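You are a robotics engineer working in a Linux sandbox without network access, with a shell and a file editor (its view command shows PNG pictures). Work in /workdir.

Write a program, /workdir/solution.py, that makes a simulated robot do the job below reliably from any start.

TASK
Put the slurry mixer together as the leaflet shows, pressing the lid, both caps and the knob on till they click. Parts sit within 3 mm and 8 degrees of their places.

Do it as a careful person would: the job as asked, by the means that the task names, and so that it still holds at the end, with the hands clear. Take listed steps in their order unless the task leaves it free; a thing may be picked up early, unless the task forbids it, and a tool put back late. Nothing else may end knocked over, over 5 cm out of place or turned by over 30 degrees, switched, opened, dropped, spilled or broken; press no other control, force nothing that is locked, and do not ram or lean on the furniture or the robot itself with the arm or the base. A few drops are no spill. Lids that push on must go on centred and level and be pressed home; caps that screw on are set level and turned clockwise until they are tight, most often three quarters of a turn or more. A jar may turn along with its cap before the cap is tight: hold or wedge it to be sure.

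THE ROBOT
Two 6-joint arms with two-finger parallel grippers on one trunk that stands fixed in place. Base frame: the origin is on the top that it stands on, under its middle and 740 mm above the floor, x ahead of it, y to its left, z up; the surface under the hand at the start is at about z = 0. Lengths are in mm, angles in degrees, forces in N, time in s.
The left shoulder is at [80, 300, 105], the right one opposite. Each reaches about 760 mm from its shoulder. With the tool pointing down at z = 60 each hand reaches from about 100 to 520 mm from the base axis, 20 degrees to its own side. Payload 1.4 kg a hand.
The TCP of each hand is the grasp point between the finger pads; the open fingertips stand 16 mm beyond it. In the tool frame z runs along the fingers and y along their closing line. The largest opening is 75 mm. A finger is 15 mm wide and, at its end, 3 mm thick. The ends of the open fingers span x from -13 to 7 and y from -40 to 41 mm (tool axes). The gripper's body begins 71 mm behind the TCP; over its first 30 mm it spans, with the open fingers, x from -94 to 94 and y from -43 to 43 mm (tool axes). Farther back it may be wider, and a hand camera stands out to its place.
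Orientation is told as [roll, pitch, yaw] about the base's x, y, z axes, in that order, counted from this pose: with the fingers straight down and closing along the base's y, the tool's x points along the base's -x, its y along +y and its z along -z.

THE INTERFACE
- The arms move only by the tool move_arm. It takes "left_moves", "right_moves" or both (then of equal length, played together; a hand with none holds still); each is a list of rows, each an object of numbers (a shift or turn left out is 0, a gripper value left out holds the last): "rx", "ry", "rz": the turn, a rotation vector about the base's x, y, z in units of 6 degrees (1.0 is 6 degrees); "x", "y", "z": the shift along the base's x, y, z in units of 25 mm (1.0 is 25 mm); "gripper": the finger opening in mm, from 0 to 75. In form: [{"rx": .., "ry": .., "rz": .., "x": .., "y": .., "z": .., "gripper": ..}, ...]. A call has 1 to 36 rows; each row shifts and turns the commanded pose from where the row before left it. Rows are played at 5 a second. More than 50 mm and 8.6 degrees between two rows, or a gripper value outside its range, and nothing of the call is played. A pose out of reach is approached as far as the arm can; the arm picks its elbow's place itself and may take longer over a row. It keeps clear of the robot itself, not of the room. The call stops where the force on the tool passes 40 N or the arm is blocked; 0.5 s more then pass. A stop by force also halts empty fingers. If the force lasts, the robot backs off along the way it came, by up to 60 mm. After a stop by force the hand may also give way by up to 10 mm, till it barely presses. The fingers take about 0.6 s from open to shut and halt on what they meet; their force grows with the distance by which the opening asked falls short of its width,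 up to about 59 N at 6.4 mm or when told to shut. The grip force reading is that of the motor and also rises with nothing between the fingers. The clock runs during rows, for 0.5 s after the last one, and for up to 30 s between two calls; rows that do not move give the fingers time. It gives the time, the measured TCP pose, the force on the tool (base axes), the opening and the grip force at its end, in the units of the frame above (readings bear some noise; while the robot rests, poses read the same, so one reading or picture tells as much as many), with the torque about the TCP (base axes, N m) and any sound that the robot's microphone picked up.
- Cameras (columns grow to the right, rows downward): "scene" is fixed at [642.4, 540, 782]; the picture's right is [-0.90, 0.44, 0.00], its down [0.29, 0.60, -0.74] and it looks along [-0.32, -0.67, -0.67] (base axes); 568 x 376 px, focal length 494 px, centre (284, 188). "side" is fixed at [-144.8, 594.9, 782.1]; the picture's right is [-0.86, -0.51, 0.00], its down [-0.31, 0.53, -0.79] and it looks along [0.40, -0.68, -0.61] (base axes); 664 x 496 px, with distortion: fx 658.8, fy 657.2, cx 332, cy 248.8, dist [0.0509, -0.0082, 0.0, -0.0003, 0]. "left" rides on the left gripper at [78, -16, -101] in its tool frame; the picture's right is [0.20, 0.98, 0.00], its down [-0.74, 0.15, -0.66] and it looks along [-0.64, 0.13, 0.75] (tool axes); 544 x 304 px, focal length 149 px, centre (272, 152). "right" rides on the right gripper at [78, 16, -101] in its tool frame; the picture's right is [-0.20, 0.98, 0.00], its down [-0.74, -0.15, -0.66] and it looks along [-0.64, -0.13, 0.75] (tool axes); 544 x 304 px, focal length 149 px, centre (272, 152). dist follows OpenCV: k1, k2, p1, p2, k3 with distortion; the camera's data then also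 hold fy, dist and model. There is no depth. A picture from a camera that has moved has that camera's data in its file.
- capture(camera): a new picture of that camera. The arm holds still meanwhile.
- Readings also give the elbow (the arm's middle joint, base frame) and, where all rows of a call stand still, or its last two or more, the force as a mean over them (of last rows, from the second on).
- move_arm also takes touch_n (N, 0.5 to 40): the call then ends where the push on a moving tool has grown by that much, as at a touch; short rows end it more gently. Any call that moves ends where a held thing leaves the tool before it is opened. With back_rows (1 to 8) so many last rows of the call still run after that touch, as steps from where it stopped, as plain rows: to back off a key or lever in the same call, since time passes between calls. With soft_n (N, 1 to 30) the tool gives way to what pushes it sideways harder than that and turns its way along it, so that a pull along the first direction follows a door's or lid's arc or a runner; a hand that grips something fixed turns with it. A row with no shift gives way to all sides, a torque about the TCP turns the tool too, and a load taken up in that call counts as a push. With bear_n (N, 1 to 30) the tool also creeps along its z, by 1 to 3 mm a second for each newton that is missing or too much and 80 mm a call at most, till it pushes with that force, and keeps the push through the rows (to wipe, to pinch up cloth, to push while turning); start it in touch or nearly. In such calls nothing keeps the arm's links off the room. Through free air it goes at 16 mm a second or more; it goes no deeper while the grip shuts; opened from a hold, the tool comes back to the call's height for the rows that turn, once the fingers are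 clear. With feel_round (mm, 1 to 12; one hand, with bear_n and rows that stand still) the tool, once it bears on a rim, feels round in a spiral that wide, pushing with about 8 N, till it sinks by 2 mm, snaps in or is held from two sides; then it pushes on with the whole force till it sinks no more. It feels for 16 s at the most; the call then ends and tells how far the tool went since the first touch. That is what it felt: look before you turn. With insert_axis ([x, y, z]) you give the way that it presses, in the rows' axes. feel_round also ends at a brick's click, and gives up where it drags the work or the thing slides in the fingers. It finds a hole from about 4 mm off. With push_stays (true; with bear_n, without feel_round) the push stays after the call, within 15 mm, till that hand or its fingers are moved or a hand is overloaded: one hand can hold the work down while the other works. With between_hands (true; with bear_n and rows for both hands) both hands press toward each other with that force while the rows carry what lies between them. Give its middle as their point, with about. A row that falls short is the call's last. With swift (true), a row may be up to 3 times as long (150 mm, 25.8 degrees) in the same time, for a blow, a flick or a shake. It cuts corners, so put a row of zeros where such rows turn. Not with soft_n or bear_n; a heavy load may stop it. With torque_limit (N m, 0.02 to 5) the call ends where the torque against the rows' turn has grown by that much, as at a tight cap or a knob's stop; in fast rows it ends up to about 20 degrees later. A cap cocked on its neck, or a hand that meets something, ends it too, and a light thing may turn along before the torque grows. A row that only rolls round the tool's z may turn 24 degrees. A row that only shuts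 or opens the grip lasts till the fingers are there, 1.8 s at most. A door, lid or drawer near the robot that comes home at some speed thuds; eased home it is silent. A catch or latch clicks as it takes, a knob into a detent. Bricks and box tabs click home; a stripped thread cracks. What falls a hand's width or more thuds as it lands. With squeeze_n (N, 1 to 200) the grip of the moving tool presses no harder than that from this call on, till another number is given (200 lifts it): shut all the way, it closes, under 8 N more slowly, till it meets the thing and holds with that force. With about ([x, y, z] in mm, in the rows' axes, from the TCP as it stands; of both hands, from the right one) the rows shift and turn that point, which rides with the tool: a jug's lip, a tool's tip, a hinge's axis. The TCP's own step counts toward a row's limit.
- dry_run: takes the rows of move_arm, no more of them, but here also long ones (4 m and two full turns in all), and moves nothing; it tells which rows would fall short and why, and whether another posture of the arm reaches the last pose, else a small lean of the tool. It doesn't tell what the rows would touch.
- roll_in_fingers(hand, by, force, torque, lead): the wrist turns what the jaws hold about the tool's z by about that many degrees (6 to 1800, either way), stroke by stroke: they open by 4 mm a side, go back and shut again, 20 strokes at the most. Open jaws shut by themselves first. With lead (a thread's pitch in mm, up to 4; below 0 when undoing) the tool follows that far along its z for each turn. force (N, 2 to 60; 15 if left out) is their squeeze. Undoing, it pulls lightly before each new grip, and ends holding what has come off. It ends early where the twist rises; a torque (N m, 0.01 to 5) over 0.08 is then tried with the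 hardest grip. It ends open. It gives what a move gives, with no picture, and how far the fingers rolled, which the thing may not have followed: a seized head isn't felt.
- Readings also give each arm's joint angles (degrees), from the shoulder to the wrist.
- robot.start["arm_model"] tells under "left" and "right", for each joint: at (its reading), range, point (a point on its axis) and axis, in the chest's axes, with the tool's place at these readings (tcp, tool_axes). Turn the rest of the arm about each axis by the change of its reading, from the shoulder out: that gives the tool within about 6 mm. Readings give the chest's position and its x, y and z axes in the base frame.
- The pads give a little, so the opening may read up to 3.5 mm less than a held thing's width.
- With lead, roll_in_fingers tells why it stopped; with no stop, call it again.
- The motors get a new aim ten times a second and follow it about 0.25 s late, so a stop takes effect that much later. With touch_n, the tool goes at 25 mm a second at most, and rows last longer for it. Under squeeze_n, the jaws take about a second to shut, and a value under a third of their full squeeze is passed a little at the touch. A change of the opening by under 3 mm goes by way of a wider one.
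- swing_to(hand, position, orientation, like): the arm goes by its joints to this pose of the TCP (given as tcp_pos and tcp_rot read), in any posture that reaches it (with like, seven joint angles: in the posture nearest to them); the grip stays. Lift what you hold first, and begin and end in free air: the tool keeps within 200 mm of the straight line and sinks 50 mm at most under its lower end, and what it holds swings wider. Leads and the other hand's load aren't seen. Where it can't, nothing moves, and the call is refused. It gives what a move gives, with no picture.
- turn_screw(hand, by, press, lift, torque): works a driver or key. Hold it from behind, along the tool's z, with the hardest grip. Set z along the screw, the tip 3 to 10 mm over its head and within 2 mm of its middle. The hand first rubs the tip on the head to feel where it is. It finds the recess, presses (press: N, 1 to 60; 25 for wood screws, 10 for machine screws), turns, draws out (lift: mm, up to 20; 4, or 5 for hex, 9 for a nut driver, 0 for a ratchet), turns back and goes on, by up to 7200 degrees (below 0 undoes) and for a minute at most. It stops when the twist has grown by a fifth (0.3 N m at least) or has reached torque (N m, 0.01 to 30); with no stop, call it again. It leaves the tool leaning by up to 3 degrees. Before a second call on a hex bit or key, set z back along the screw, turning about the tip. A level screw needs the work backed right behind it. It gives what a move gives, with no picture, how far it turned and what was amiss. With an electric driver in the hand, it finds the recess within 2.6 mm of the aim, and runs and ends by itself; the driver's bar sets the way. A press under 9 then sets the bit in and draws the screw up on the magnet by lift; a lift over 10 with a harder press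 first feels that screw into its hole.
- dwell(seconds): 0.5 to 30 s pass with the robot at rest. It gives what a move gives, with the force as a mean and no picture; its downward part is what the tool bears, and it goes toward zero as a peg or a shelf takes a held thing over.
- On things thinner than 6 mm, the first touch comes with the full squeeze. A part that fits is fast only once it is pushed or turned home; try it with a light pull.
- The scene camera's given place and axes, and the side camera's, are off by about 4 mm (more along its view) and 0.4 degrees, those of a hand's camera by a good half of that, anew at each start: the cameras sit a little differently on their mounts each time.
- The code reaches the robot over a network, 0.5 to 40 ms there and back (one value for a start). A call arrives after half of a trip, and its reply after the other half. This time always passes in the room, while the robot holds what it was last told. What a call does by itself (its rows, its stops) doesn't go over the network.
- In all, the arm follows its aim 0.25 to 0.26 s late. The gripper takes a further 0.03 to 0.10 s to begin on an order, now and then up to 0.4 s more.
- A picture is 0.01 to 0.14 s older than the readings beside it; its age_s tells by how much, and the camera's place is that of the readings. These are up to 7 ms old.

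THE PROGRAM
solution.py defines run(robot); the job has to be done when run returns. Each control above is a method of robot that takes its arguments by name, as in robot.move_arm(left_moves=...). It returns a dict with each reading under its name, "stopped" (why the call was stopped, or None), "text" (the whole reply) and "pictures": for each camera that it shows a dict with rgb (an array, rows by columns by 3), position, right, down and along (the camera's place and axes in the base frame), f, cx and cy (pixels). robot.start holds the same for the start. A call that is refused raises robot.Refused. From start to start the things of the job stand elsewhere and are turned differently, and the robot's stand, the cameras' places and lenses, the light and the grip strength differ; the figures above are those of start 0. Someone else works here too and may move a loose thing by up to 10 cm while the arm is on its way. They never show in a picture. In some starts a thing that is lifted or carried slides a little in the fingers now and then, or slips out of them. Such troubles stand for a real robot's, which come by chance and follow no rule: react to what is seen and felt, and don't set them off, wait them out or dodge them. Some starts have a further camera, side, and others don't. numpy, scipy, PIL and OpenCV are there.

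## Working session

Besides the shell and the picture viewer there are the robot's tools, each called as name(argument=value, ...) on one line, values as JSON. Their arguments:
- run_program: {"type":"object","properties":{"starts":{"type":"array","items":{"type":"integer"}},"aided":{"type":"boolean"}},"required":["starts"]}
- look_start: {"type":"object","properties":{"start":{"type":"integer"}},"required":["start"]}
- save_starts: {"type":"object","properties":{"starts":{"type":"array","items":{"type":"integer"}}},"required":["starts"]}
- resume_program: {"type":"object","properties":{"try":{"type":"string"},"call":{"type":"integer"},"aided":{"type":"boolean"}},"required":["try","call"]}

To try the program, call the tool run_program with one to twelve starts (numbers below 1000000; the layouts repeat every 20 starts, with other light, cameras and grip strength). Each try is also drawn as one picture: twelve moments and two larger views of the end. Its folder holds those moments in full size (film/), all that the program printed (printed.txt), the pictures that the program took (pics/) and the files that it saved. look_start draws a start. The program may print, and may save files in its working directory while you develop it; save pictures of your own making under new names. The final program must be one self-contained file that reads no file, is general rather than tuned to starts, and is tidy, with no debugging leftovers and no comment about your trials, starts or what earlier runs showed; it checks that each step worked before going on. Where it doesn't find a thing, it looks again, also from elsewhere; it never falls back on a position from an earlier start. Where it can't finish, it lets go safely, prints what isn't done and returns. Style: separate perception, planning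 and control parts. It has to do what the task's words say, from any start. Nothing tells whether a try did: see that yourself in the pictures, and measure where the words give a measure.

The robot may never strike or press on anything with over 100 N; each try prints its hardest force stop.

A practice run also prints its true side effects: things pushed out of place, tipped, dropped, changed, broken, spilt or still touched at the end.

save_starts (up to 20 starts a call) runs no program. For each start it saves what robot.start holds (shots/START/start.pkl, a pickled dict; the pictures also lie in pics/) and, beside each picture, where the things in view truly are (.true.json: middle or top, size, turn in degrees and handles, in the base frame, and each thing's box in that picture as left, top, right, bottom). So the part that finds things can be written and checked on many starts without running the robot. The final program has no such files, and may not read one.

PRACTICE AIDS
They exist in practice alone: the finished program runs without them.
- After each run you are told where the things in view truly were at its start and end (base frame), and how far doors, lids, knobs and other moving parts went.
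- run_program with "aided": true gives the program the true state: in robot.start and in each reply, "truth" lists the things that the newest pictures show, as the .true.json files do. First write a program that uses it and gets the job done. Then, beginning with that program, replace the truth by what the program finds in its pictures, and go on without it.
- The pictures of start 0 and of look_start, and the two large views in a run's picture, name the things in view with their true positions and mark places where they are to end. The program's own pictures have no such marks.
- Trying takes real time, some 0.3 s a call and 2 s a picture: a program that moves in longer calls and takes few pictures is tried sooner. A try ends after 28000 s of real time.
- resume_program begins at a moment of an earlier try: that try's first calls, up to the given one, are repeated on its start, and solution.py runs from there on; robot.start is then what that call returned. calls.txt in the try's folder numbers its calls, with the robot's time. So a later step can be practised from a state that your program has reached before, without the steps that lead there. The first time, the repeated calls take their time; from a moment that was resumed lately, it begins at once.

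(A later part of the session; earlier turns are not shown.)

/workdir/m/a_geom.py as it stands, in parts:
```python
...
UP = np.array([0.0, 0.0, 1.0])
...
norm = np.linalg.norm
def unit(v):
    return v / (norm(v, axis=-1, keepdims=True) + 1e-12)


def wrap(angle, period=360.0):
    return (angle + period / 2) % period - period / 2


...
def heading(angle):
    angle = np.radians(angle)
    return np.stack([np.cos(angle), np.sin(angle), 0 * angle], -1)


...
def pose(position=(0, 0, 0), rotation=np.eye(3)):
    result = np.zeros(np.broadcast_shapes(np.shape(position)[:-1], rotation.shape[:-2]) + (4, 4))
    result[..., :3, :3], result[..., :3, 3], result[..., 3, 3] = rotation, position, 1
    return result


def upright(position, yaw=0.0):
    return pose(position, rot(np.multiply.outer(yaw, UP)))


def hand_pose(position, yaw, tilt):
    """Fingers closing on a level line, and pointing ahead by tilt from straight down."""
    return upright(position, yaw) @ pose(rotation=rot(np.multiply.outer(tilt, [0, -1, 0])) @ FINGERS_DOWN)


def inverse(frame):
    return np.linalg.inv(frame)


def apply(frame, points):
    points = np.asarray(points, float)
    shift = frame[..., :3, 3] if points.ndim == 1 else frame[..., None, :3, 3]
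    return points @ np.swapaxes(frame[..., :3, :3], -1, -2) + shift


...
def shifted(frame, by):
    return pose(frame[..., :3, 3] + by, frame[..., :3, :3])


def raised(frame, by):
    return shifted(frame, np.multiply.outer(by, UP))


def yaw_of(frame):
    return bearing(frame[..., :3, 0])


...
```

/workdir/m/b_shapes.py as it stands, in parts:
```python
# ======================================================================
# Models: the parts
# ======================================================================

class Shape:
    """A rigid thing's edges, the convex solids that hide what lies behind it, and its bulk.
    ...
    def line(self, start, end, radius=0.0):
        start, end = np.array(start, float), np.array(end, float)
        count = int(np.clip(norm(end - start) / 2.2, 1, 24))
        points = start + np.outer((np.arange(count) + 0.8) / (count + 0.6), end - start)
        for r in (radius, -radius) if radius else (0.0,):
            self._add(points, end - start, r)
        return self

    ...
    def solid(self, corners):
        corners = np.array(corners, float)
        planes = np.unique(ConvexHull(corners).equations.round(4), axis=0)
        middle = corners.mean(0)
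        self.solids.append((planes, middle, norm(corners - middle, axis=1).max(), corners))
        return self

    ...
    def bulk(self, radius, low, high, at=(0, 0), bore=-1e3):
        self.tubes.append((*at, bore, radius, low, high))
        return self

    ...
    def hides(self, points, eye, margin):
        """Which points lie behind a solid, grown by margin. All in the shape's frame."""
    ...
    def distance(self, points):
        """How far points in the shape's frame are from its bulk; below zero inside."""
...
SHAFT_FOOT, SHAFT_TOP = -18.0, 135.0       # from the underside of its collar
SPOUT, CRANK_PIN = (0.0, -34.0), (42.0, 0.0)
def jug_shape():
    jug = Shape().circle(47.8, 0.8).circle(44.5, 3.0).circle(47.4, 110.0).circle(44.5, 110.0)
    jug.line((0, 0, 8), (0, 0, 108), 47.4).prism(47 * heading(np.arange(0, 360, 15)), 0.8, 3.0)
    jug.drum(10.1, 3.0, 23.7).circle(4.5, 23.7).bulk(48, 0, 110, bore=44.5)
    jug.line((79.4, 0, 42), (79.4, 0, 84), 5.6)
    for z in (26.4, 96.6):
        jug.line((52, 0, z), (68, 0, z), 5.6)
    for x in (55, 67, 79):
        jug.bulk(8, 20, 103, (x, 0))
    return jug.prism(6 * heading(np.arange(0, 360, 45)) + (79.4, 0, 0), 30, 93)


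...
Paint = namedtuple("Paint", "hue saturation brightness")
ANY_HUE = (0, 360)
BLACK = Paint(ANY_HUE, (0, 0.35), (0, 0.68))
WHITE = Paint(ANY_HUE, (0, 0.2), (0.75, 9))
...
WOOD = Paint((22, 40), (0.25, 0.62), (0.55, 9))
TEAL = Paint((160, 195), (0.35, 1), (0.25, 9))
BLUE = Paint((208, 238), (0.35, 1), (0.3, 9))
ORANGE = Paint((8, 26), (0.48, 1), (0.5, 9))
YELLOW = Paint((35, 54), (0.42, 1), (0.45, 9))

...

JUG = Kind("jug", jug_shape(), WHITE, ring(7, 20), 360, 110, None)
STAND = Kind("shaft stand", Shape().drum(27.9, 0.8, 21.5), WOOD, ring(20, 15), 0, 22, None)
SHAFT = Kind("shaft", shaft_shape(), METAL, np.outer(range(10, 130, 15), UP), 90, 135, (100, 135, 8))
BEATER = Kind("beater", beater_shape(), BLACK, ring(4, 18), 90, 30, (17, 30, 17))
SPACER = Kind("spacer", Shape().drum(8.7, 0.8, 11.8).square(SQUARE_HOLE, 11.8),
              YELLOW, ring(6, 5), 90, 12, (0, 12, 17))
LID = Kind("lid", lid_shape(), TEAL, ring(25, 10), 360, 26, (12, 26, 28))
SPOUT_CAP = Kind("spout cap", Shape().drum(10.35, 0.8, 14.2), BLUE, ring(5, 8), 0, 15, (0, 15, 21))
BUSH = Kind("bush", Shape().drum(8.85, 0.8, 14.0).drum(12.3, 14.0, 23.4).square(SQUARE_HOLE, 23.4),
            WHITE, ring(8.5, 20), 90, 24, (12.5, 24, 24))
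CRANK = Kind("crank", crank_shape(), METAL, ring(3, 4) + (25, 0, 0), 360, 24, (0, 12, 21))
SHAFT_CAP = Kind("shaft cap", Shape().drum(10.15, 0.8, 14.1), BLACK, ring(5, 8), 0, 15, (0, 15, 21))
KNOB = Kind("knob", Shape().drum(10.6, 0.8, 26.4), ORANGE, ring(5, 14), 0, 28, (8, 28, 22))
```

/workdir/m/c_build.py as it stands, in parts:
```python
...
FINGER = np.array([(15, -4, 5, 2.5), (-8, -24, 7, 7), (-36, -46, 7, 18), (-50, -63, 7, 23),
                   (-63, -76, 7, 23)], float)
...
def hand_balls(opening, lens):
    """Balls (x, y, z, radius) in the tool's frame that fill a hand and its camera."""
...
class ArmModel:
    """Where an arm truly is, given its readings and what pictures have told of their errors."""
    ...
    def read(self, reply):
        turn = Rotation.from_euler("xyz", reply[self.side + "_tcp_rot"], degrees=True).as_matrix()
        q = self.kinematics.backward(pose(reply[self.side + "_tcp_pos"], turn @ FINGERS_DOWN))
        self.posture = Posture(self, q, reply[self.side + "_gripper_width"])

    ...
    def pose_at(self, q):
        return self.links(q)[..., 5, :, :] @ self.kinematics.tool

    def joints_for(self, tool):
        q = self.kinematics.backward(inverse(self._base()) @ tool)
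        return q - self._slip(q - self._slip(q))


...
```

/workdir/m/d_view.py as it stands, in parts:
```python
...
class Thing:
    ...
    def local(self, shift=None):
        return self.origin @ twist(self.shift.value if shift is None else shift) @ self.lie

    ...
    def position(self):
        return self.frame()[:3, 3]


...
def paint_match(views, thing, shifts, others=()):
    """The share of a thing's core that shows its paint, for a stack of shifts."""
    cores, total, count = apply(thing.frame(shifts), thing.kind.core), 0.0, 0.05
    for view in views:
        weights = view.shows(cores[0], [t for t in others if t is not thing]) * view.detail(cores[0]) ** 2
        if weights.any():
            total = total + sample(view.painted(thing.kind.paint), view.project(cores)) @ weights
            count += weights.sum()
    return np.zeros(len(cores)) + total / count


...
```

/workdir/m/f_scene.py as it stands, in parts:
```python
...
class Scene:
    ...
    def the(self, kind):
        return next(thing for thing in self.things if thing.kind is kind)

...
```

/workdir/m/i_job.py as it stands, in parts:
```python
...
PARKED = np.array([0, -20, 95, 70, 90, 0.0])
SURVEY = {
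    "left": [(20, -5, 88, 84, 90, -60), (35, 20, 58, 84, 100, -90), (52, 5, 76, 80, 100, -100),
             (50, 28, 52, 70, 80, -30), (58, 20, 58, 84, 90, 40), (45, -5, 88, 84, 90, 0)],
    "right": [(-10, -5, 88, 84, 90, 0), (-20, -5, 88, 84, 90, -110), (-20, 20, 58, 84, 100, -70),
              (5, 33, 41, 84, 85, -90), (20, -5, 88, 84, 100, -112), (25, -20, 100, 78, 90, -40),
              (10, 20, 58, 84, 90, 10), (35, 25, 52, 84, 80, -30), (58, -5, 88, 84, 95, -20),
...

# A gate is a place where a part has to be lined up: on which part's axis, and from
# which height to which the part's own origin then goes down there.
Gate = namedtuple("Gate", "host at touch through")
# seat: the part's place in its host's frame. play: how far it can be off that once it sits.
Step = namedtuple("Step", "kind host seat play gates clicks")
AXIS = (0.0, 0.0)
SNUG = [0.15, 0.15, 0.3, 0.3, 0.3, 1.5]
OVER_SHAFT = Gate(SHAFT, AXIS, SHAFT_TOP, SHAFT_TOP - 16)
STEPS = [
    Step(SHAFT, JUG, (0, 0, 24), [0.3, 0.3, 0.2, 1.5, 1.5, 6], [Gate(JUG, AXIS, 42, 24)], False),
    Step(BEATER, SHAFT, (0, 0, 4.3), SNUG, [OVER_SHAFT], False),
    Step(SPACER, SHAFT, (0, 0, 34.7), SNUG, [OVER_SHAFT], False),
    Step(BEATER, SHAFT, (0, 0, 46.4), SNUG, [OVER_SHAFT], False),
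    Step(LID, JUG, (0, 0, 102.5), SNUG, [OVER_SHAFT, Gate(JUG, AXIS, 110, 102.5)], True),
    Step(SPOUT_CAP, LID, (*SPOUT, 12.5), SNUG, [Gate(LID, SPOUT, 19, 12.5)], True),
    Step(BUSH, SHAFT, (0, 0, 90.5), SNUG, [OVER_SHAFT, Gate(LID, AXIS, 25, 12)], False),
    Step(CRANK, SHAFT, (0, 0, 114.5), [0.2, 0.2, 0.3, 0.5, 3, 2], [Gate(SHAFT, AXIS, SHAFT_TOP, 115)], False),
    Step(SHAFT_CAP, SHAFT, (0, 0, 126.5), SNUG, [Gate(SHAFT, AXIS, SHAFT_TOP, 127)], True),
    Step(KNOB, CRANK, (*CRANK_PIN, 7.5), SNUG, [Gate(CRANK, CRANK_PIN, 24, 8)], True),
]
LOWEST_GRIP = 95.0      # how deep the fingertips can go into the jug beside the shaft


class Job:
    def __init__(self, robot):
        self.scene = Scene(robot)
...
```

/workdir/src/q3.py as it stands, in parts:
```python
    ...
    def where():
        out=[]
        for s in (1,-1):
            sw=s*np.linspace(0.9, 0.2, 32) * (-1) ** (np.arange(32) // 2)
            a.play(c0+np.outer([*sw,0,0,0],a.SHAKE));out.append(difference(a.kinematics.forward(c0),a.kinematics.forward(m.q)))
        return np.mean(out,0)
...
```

View /workdir/v/a.png

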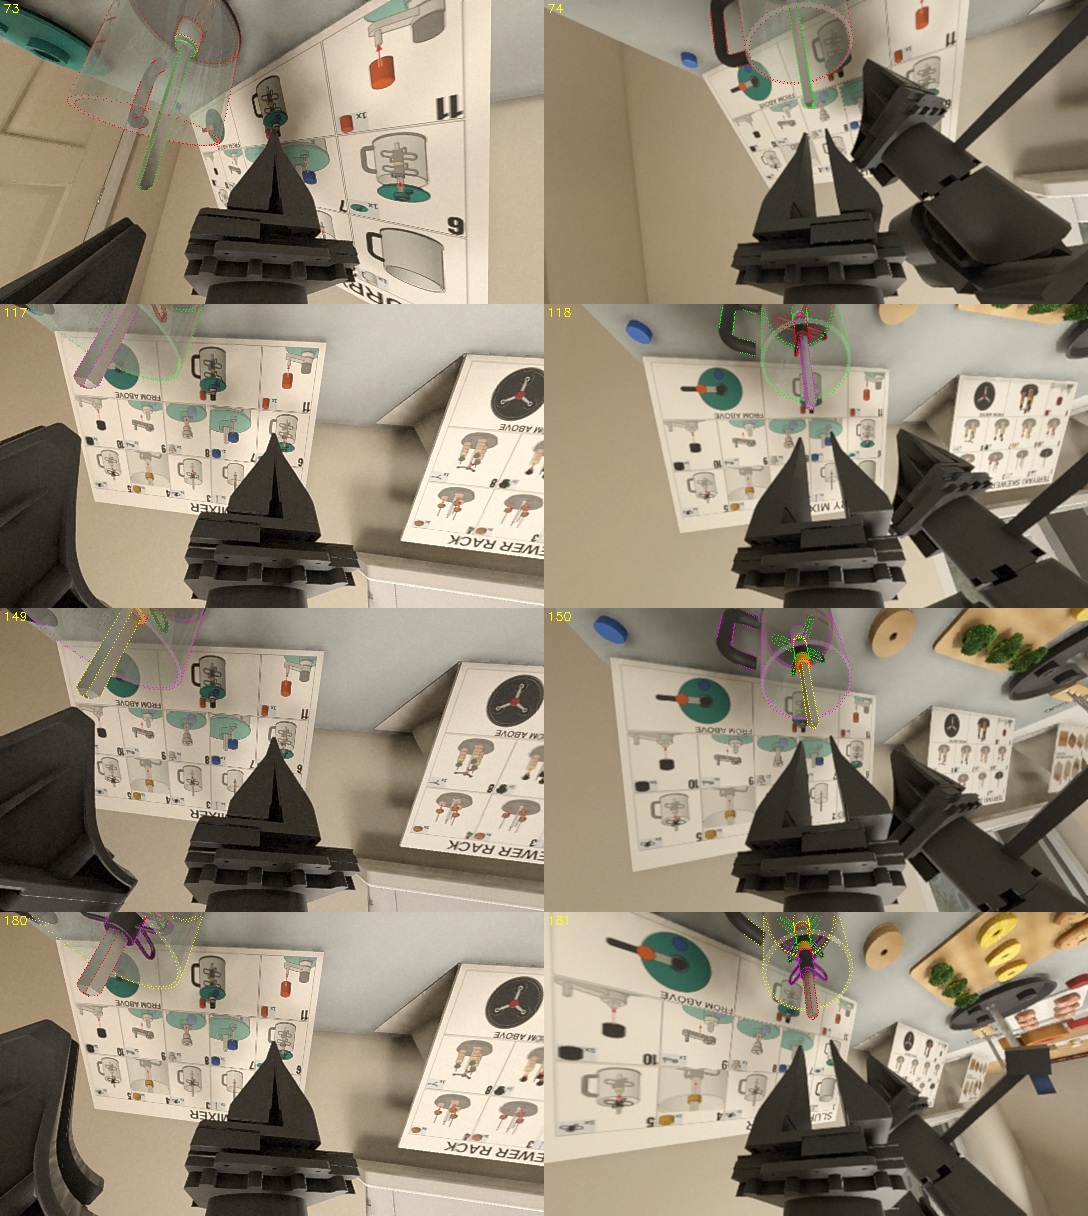

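```bash
cd /workdir && python3 - <<'E'
import re
def sub(f,a,b,n=1):
    s=open(f).read(); assert s.count(a)>=1,(f,a); open(f,'w').write(s.replace(a,b) if n==0 else s.replace(a,b,n))
sub('m/a_geom.py','''

# ======================================================================
# Geometry.''','''

class Lost(Setback):
    """A thing is not where it was thought to be."""


# ======================================================================
# Geometry.''')
sub('m/a_geom.py','''def hand_pose(''','''def turned(yaw):
    return upright((0, 0, 0), yaw)


def hand_pose(''')
f='m/b_shapes.py'
sub(f,'''BLACK = Paint''','''CLEAR = Paint(ANY_HUE, (0, 1), (0, 9))
BLACK = Paint''')
sub(f,'(0.35, 1), (0.25, 9))','(0.35, 1), (0.15, 9))')
sub(f,'(0.35, 1), (0.3, 9))','(0.35, 1), (0.2, 9))')
sub(f,'(0.48, 1), (0.5, 9))','(0.48, 1), (0.4, 9))')
sub(f,'(0.42, 1), (0.45, 9))','(0.42, 1), (0.35, 9))')
sub(f,'jug_shape(), WHITE,','jug_shape(), CLEAR,')
sub(f,'(100, 135, 8)','(92, 135, 8)')
sub(f,'''        jug.line((52, 0, z), (68, 0, z), 5.6)
''','''        jug.line((52, 0, z), (68, 0, z), 5.6).solid(list(itertools.product((48, 78), (-4, 4), (z - 4, z + 4))))
''')
s=open(f).read().rstrip('\n')+'''

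# A gate is a place where a part has to be lined up: on which part's axis, and from
# which height to which the part's own origin then goes down there.
Gate = namedtuple("Gate", "host at touch through")
# seat: the part's place in its host's frame. play: how far it can be off that once it sits.
Step = namedtuple("Step", "kind host seat play gates clicks")
AXIS = (0.0, 0.0)
SNUG = [0.15, 0.15, 0.3, 0.3, 0.3, 1.5]
OVER_SHAFT = Gate(SHAFT, AXIS, SHAFT_TOP, SHAFT_TOP - 16)
STEPS = [
    Step(SHAFT, JUG, (0, 0, 24), [0.3, 0.3, 0.2, 1.5, 1.5, 6], [Gate(JUG, AXIS, 42, 24)], False),
    Step(BEATER, SHAFT, (0, 0, 4.3), SNUG, [OVER_SHAFT], False),
    Step(SPACER, SHAFT, (0, 0, 34.7), SNUG, [OVER_SHAFT], False),
    Step(BEATER, SHAFT, (0, 0, 46.4), SNUG, [OVER_SHAFT], False),
    Step(LID, JUG, (0, 0, 102.5), SNUG, [OVER_SHAFT, Gate(JUG, AXIS, 110, 102.5)], True),
    Step(SPOUT_CAP, LID, (*SPOUT, 12.5), SNUG, [Gate(LID, SPOUT, 19, 12.5)], True),
    Step(BUSH, SHAFT, (0, 0, 90.5), SNUG, [OVER_SHAFT, Gate(LID, AXIS, 25, 12)], False),
    Step(CRANK, SHAFT, (0, 0, 114.5), [0.2, 0.2, 0.3, 0.5, 3, 2], [Gate(SHAFT, AXIS, SHAFT_TOP, 115)], False),
    Step(SHAFT_CAP, SHAFT, (0, 0, 126.5), SNUG, [Gate(SHAFT, AXIS, SHAFT_TOP, 127)], True),
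    Step(KNOB, CRANK, (*CRANK_PIN, 7.5), SNUG, [Gate(CRANK, CRANK_PIN, 24, 8)], True),
]


'''
open(f,'w').write(s)
sub('m/d_view.py','thing.kind.core), 0.0, 0.05','thing.kind.core), 0.03, 0.05')
E
cat > m/g_plan.py <<'E'
# ======================================================================
# Planning: free space and paths
# ======================================================================

MAST = Shape().bulk(50, 0, 85).bulk(16, 0, 2000)        # the camera post on the base's origin
CLUTTER = 50.0                                          # how high other things beside the parts may be


def gap_to_bar(points, start, end):
    bar = (end - start)[..., None, :]
    points = points - start[..., None, :]
    share = (np.sum(points * bar, -1) / np.sum(bar * bar, -1)).clip(0, 1)
    return norm(points - share[..., None] * bar, axis=-1)


def arm_balls(arm, q, tool_balls):
    """Centres and radii of balls that fill the hand (these first) and the arm, for a stack of postures."""
    links = arm.links(q)
    _, shoulder, elbow, fore, wrist, _ = arm.kinematics.points
    centres = np.concatenate([apply(links[:, 5] @ arm.kinematics.tool, tool_balls[:, :3]),
                              apply(links[:, 3], [wrist + (58, 0, 0)]),
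                              apply(links[:, 2], np.linspace(fore, elbow + (50, 0, 60), 5)),
                              apply(links[:, 1], np.linspace(elbow, shoulder, 6))], 1)
    return centres, np.r_[tool_balls[:, 3], [42.0] * 12]


class Space:
    """The room that an arm has, with the things and the other arm where they now are."""

    def __init__(self, scene, arm, opening=None, ignore=(), other_at=None):
        self.arm, self.fence, self.yard = arm, scene.fence, scene.yard()
        other = scene.other(arm)
        self.hand = hand_balls(arm.opening if opening is None else opening, arm.mount[:3, 3])
        things = [t for t in scene.things if t not in ignore]
        self.obstacles = [(t.shape, inverse(t.frame())) for t in things if t.parent is not arm]
        loads = [np.pad(apply(t.local(), t.shape.samples[::3, :3]), ((0, 0), (0, 1)))
                 for t in things if t.parent is arm]
        self.balls = np.concatenate([self.hand, *loads])
        other_at = other.q[None] if other_at is None else other_at
        centres, radii = arm_balls(other, other_at, hand_balls(other.opening, other.mount[:3, 3]))
        self.other = centres.reshape(-1, 3), np.tile(radii, len(other_at))

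    def _from_own_arm(self, centres):
        hand, foot = centres[:, :len(self.hand)], self.arm.kinematics.foot
        gaps = np.minimum(gap_to_bar(hand, centres[:, -1], centres[:, -6]) - 52,
                          gap_to_bar(hand, foot, foot + 110 * UP) - 58)
        return (gaps - self.hand[:, 3]).min(1)

    def _from_robot(self, centres, radii):
        gaps = (MAST.distance(centres) - radii).min(1) - 4
        for k in np.flatnonzero(cdist(centres[:, 0], self.other[0]).min(1) < 300):
            apart = cdist(centres[k], self.other[0]) - radii[:, None] - self.other[1]
            gaps[k] = min(gaps[k], apart.min() - 22)
        return gaps

    def _from_things(self, centres, radii):
        x, z = centres[..., 0], centres[..., 2]
        outside = (centres[..., :2] @ self.yard[:, :2].T + self.yard[:, 2]).max(-1)
        gaps = [(self.fence - x) * 0.87 + z * 0.5, np.where(radii > 5, z, 2 * z + 25),
                np.maximum(z - CLUTTER, 65 - outside)]
        gaps += [shape.distance(apply(into, centres)) for shape, into in self.obstacles]
        return (np.min(gaps, 0) - radii).min(1)

    def clearance(self, q):
        """Distance to the nearest thing, for a stack of postures; -99 where the arm cannot go at all."""
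        result = np.full(len(q), -99.0)
        able = self.arm.kinematics.room(q) > 2.5
        if able.any():
            centres, radii = arm_balls(self.arm, q[able], self.balls)
            gaps = np.minimum(self._from_things(centres[:, :-6], radii[:-6]), self._from_own_arm(centres))
            result[able] = np.where(self._from_robot(centres, radii) > 0, gaps, -99)
        return result

    def slack(self, path, margin):
        """By how much a path keeps more than the margin, which shrinks toward ends that are near things."""
        gaps = self.clearance(path)
        tips = self.arm.pose_at(path)[:, :3, 3]
        needs = [max(gaps[end], 0) - 2 + 0.15 * norm(tips - tips[end], axis=1) for end in (0, -1)]
        leaving = np.minimum.accumulate(gaps < 0) & (norm(tips - tips[0], axis=1) < 25)
        return np.min(gaps - np.minimum(np.min(needs, 0), margin), where=~leaving, initial=99)

    def paths(self, goal):
        """Free paths from where the arm is, the shortest first."""
        if self.clearance(goal[None])[0] < -2:
            return
        random, start = np.random.default_rng(0), self.arm.q
        lift = np.array([0, -0.25, -1, 0, 0, 0])
        routes = [[start, goal]]
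        for a, b in itertools.product((0, 8, 16, 28, 42, 60), repeat=2):
            routes.append([start, start + a * lift, goal + b * lift, goal])
        for _ in range(120):
            vias = [end + random.uniform(0, 60) * lift + random.normal(size=6) * (8, 10, 6, 12, 12, 25)
                    for end in (start, goal)]
            routes.append([start, *np.clip(vias, *(self.arm.kinematics.limits + (4, -4)).T), goal])
        routes.sort(key=lambda route: norm(np.diff(route, axis=0), axis=1).sum())
        for margin, route in itertools.product((28, 14), routes):
            legs = [np.linspace(a, b, int(norm((b - a) * (1, 1, 1, 0.7, 0.6, 0.4)) / 2) + 2)
                    for a, b in zip(route, route[1:])]
            path = np.concatenate(legs)
            if self.slack(np.r_[path[::5], path[-1:]], margin) > 0 and self.slack(path, margin) > 0:
                yield path


# ======================================================================
# Planning: seats, grasps and viewpoints
# ======================================================================

PAD = np.array([-2.0, 0.0, 10.0])       # where the fingertips hold a part, in the tool's frame
SPREAD = 16.0                           # how much wider than a part the fingers open to take it
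HOVER = 50.0                            # how far above a grasp the hand comes in
LOWEST_GRIP = 95.0                      # how low the fingertips go into the jug beside the shaft
YAWS = np.arange(0, 360, 7.5)

# hold: the hand's pose in the part's frame. place: the part's pose where it is taken, its seat if final.
Move = namedtuple("Move", "score hold place final")


def seat_of(scene, step):
    """Where a part is to end, turned as the leaflet shows it."""
    host, yaw = scene.the(step.host).frame(), yaw_of(scene.the(JUG).frame())
    if step.host is SHAFT:
        yaw += wrap(yaw_of(host) - yaw, 90)
    return upright(apply(host, step.seat), yaw)


def heights_of(scene, step):
    """How far above its seat a part is let go, and how far above it it has to come in."""
    seat, gate = seat_of(scene, step)[2, 3], step.gates[0]
    lowest = max(LOWEST_GRIP - step.kind.waist[0] - 2.5 - seat, 0)
    highest = max(scene.the(gate.host).position[2] + gate.touch, JUG.height - SHAFT_FOOT) + 28 - seat
    return lowest, highest


def aim_at(scene, part, gate, height):
    """The hand's pose that has the held part on a gate's axis at this height."""
    host = scene.the(gate.host).frame()
    if part.kind is LID:
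        host = pose(apply(host, height * UP) - height * UP, scene.the(JUG).frame()[:3, :3])
    turn = yaw_of(inverse(host) @ part.frame())
    if part.kind.period:
        turn -= wrap(turn, 360 if part.kind is LID else 90)
    return host @ upright((*gate.at, height), turn) @ inverse(part.local())


def offset_from(scene, part, gate):
    """Where the held part's leading end is, from the gate's mouth."""
    end = SHAFT_FOOT * (part.kind is SHAFT)
    seen = inverse(scene.the(gate.host).frame()) @ part.frame()
    return apply(seen, end * UP) - (*gate.at, gate.touch + end)


def hover(arm, frames, lift):
    """Hand poses lifted straight up, but curving outward where the arm's own shoulder is in the way."""
    out = (frames[..., :3, 3] - arm.kinematics.foot) * (1, 1, 0)
    cramped = np.clip((150 - norm(out, axis=-1, keepdims=True)) / 60, 0, 1)
    lift = np.asarray(lift, float)[..., None]
    return shifted(frames, lift * UP + unit(out) * cramped * lift ** 2 / HOVER)


def grasps_of(kind, lens):
    """Hand poses in a part's frame, and how good each is in itself."""
    yaws, tilts = (a.ravel() for a in np.meshgrid(YAWS, np.arange(-35, 56, 5)))
    frames = hand_pose((0, 0, 0), yaws, tilts) @ pose(-PAD)
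    tips = apply(frames, [(FINGER[0, 1], 0, 16), (FINGER[0, 2], 0, 16)])[..., 2].min(1)
    frames = raised(frames, kind.waist[0] + 2.5 - tips)
    keep = {SHAFT: yaws % 90 == 0, BEATER: abs(yaws % 90 - 45) <= 15,
            CRANK: abs(wrap(yaws, 180)) <= 30}.get(kind, True)
    for spread in (6, SPREAD):
        balls = hand_balls(kind.waist[2] + spread, lens)
        keep = keep & ((kind.shape.distance(apply(frames, balls[:, :3])) - balls[:, 3]).min(1) > 0)
    return frames[keep], -0.15 * abs(tilts[keep] - 25)


def ease(space, frames, lifts):
    """How comfortably the hand can stand at each of these poses and at some heights above them."""
    stack, arm, scores = frames.reshape(-1, 4, 4), space.arm, []
    _, distinct, index = np.unique(stack.round(2) + 0.0, axis=0, return_index=True, return_inverse=True)
    for lift in lifts:
        q = arm.joints_for(hover(arm, stack[distinct], lift))
        gap, room = space.clearance(q), np.minimum(arm.kinematics.room(q), np.nan_to_num(q[:, 2]) / 2 - 12)
        strain = abs(np.nan_to_num(q[:, 4:] - (90, 0))) @ (0.06, 0.02)
        scores.append(np.where((gap > 1) & (room > 2.5),
                               1.5 * gap.clip(max=12) + 0.6 * room.clip(max=12) - strain, -np.inf))
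    return np.min(scores, 0)[index].reshape(frames.shape[:-2])


def free_spots(scene, part):
    """Handy places on the table where the part can be put down, the best first."""
    spots = np.array([(a + b) / 2 for a, b in itertools.combinations_with_replacement(scene.homes, 2)])
    gaps = np.min([t.shape.distance(apply(inverse(t.frame()), spots + 15 * UP))
                   for t in scene.things if t is not part], 0)
    gaps = gaps - norm(part.shape.samples[:, :2], axis=1).max()
    merit = gaps.clip(max=35) - 0.15 * abs(norm(spots - scene.right.kinematics.foot, axis=1) - 280)
    return [spots[k] for k in np.argsort(-merit) if gaps[k] > 8]


def moves_for(scene, part, step):
    """Ways to hold a part and take it on, the best first.

    It goes to its seat where one hold suits both places. Otherwise it is first put down
    on a free spot, turned the right way, to be taken anew from there.
    """
    arm, seat = scene.right, seat_of(scene, step)
    space = Space(scene, arm, part.kind.waist[2] + SPREAD, [part])
    lowest, highest = heights_of(scene, step)
    if part.parent is arm:
        holds, taking = inverse(part.local())[None], np.zeros(1)
    else:
        holds, taking = grasps_of(part.kind, arm.mount[:3, 3])
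        taking = taking + ease(space, part.frame() @ holds, (0, HOVER / 2, HOVER))
    seats = seat @ turned(YAWS[YAWS % (part.kind.period or 7.5) == 0])
    seating = ease(space, seats @ holds[:, None], (lowest + 8, highest))
    able = np.isfinite(taking)
    holds, taking, options = holds[able], taking[able], [(seats, seating[able], True)]
    for spot in free_spots(scene, part)[:2] if able.any() and part.kind is not SHAFT else ():
        places = upright(spot, yaw_of(seat) + YAWS)
        amiss = abs(wrap(YAWS, part.kind.period or 7.5))
        scores = ease(space, places @ holds[:, None], (0, HOVER)) - 0.1 * amiss
        options.append((places, scores + max(seating.max(), 0) - 40, False))
    moves = []
    for places, scores, final in options:
        moves += [Move(score, hold, places[k], final)
                  for score, hold, k in zip(taking + scores.max(1), holds, scores.argmax(1)) if score > -99]
    return sorted(moves, key=lambda move: -move.score)


def viewpoints(space, points, across, screens, seed):
    """Postures from which the hand's camera sees these points well, the best first.

    The view is wanted across the given bearing, and past the screens: shapes with their poses.
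    """
    arm, random, count = space.arm, np.random.default_rng(seed), 12000
    toward, dip, far = random.uniform((0, 15, 150), (360, 45, 280), (count, 3)).T
    eyes = points.mean(0) + far[:, None] * (np.outer(heading(dip)[:, 1], UP) - heading(toward) * heading(dip)[:, :1])
    frames = hand_pose(eyes, toward + random.uniform(-65, 65, count), random.uniform(-5, 45, count))
    frames = frames @ pose(-arm.mount[:3, 3])
    seen = apply(inverse(frames @ arm.mount), points)
    right, down = np.moveaxis(seen[..., :2] / seen[..., 2:].clip(1), -1, 0)
    shown = np.all((abs(right) < 1.45) & (abs(down) < 0.85) & (down < 0.9 * abs(right) - 0.4), 1)
    q = arm.joints_for(frames)
    cost = far / 170 + 0.002 * abs(q - arm.q).max(1) + 0.01 * abs(abs(wrap(toward - across, 180)) - 75)
    picks = np.flatnonzero(shown & (arm.kinematics.room(q) > 4) & (frames[:, 2, 3] > 85))
    picks = picks[np.argsort(cost[picks])][:400]
    picks = picks[space.clearance(q[picks]) > 25][:40]
    for k, (shape, frame) in itertools.product(picks, screens):
        into = inverse(frame)
        cost[k] += shape.hides(apply(into, points + 12 * unit(eyes[k] - points)), apply(into, eyes[k]), 4).mean()
    return q[picks[np.argsort(cost[picks])]]


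E
python3 - <<'E'
exec(open('/workdir/lib.py').read())
K=ArmModel(start(0),'right').kinematics;A=ArmModel(start(0),'right')
hb=hand_balls(0,A.mount[:3,3])
for side in('right','left'):
    A=ArmModel(start(0),side);Q=np.array([PARKED,*SURVEY[side],PARKED],float);P=np.concatenate([np.linspace(a,b,10) for a,b in zip(Q,Q[1:])])
    c,r=arm_balls(A,P,hb);print((c[:,:-6,2]-r[:-6]).min(1).reshape(-1,10).min(1).round(), A.pose_at(Q)[:,:3,3].round().tolist())
E
```

```text
[197. 197. 210. 210. 210. 203. 203. 201. 199. 199. 205. 213. 220. 220.] [[313.0, -300.0, 252.0], [300.0, -342.0, 213.0], [329.0, -442.0, 227.0], [407.0, -500.0, 239.0], [535.0, -288.0, 226.0], [366.0, -262.0, 236.0], [271.0, -233.0, 219.0], [424.0, -228.0, 221.0], [383.0, -65.0, 217.0], [215.0, -107.0, 216.0], [337.0, 89.0, 221.0], [450.0, -11.0, 229.0], [219.0, 48.0, 249.0], [304.0, -110.0, 236.0], [313.0, -300.0, 252.0]]
[202. 202. 227. 195. 195. 197. 197.] [[313.0, 300.0, 252.0], [322.0, 245.0, 218.0], [436.0, 125.0, 244.0], [337.0, 62.0, 250.0], [352.0, -59.0, 211.0], [237.0, -37.0, 224.0], [232.0, 127.0, 213.0], [313.0, 300.0, 252.0]]
```

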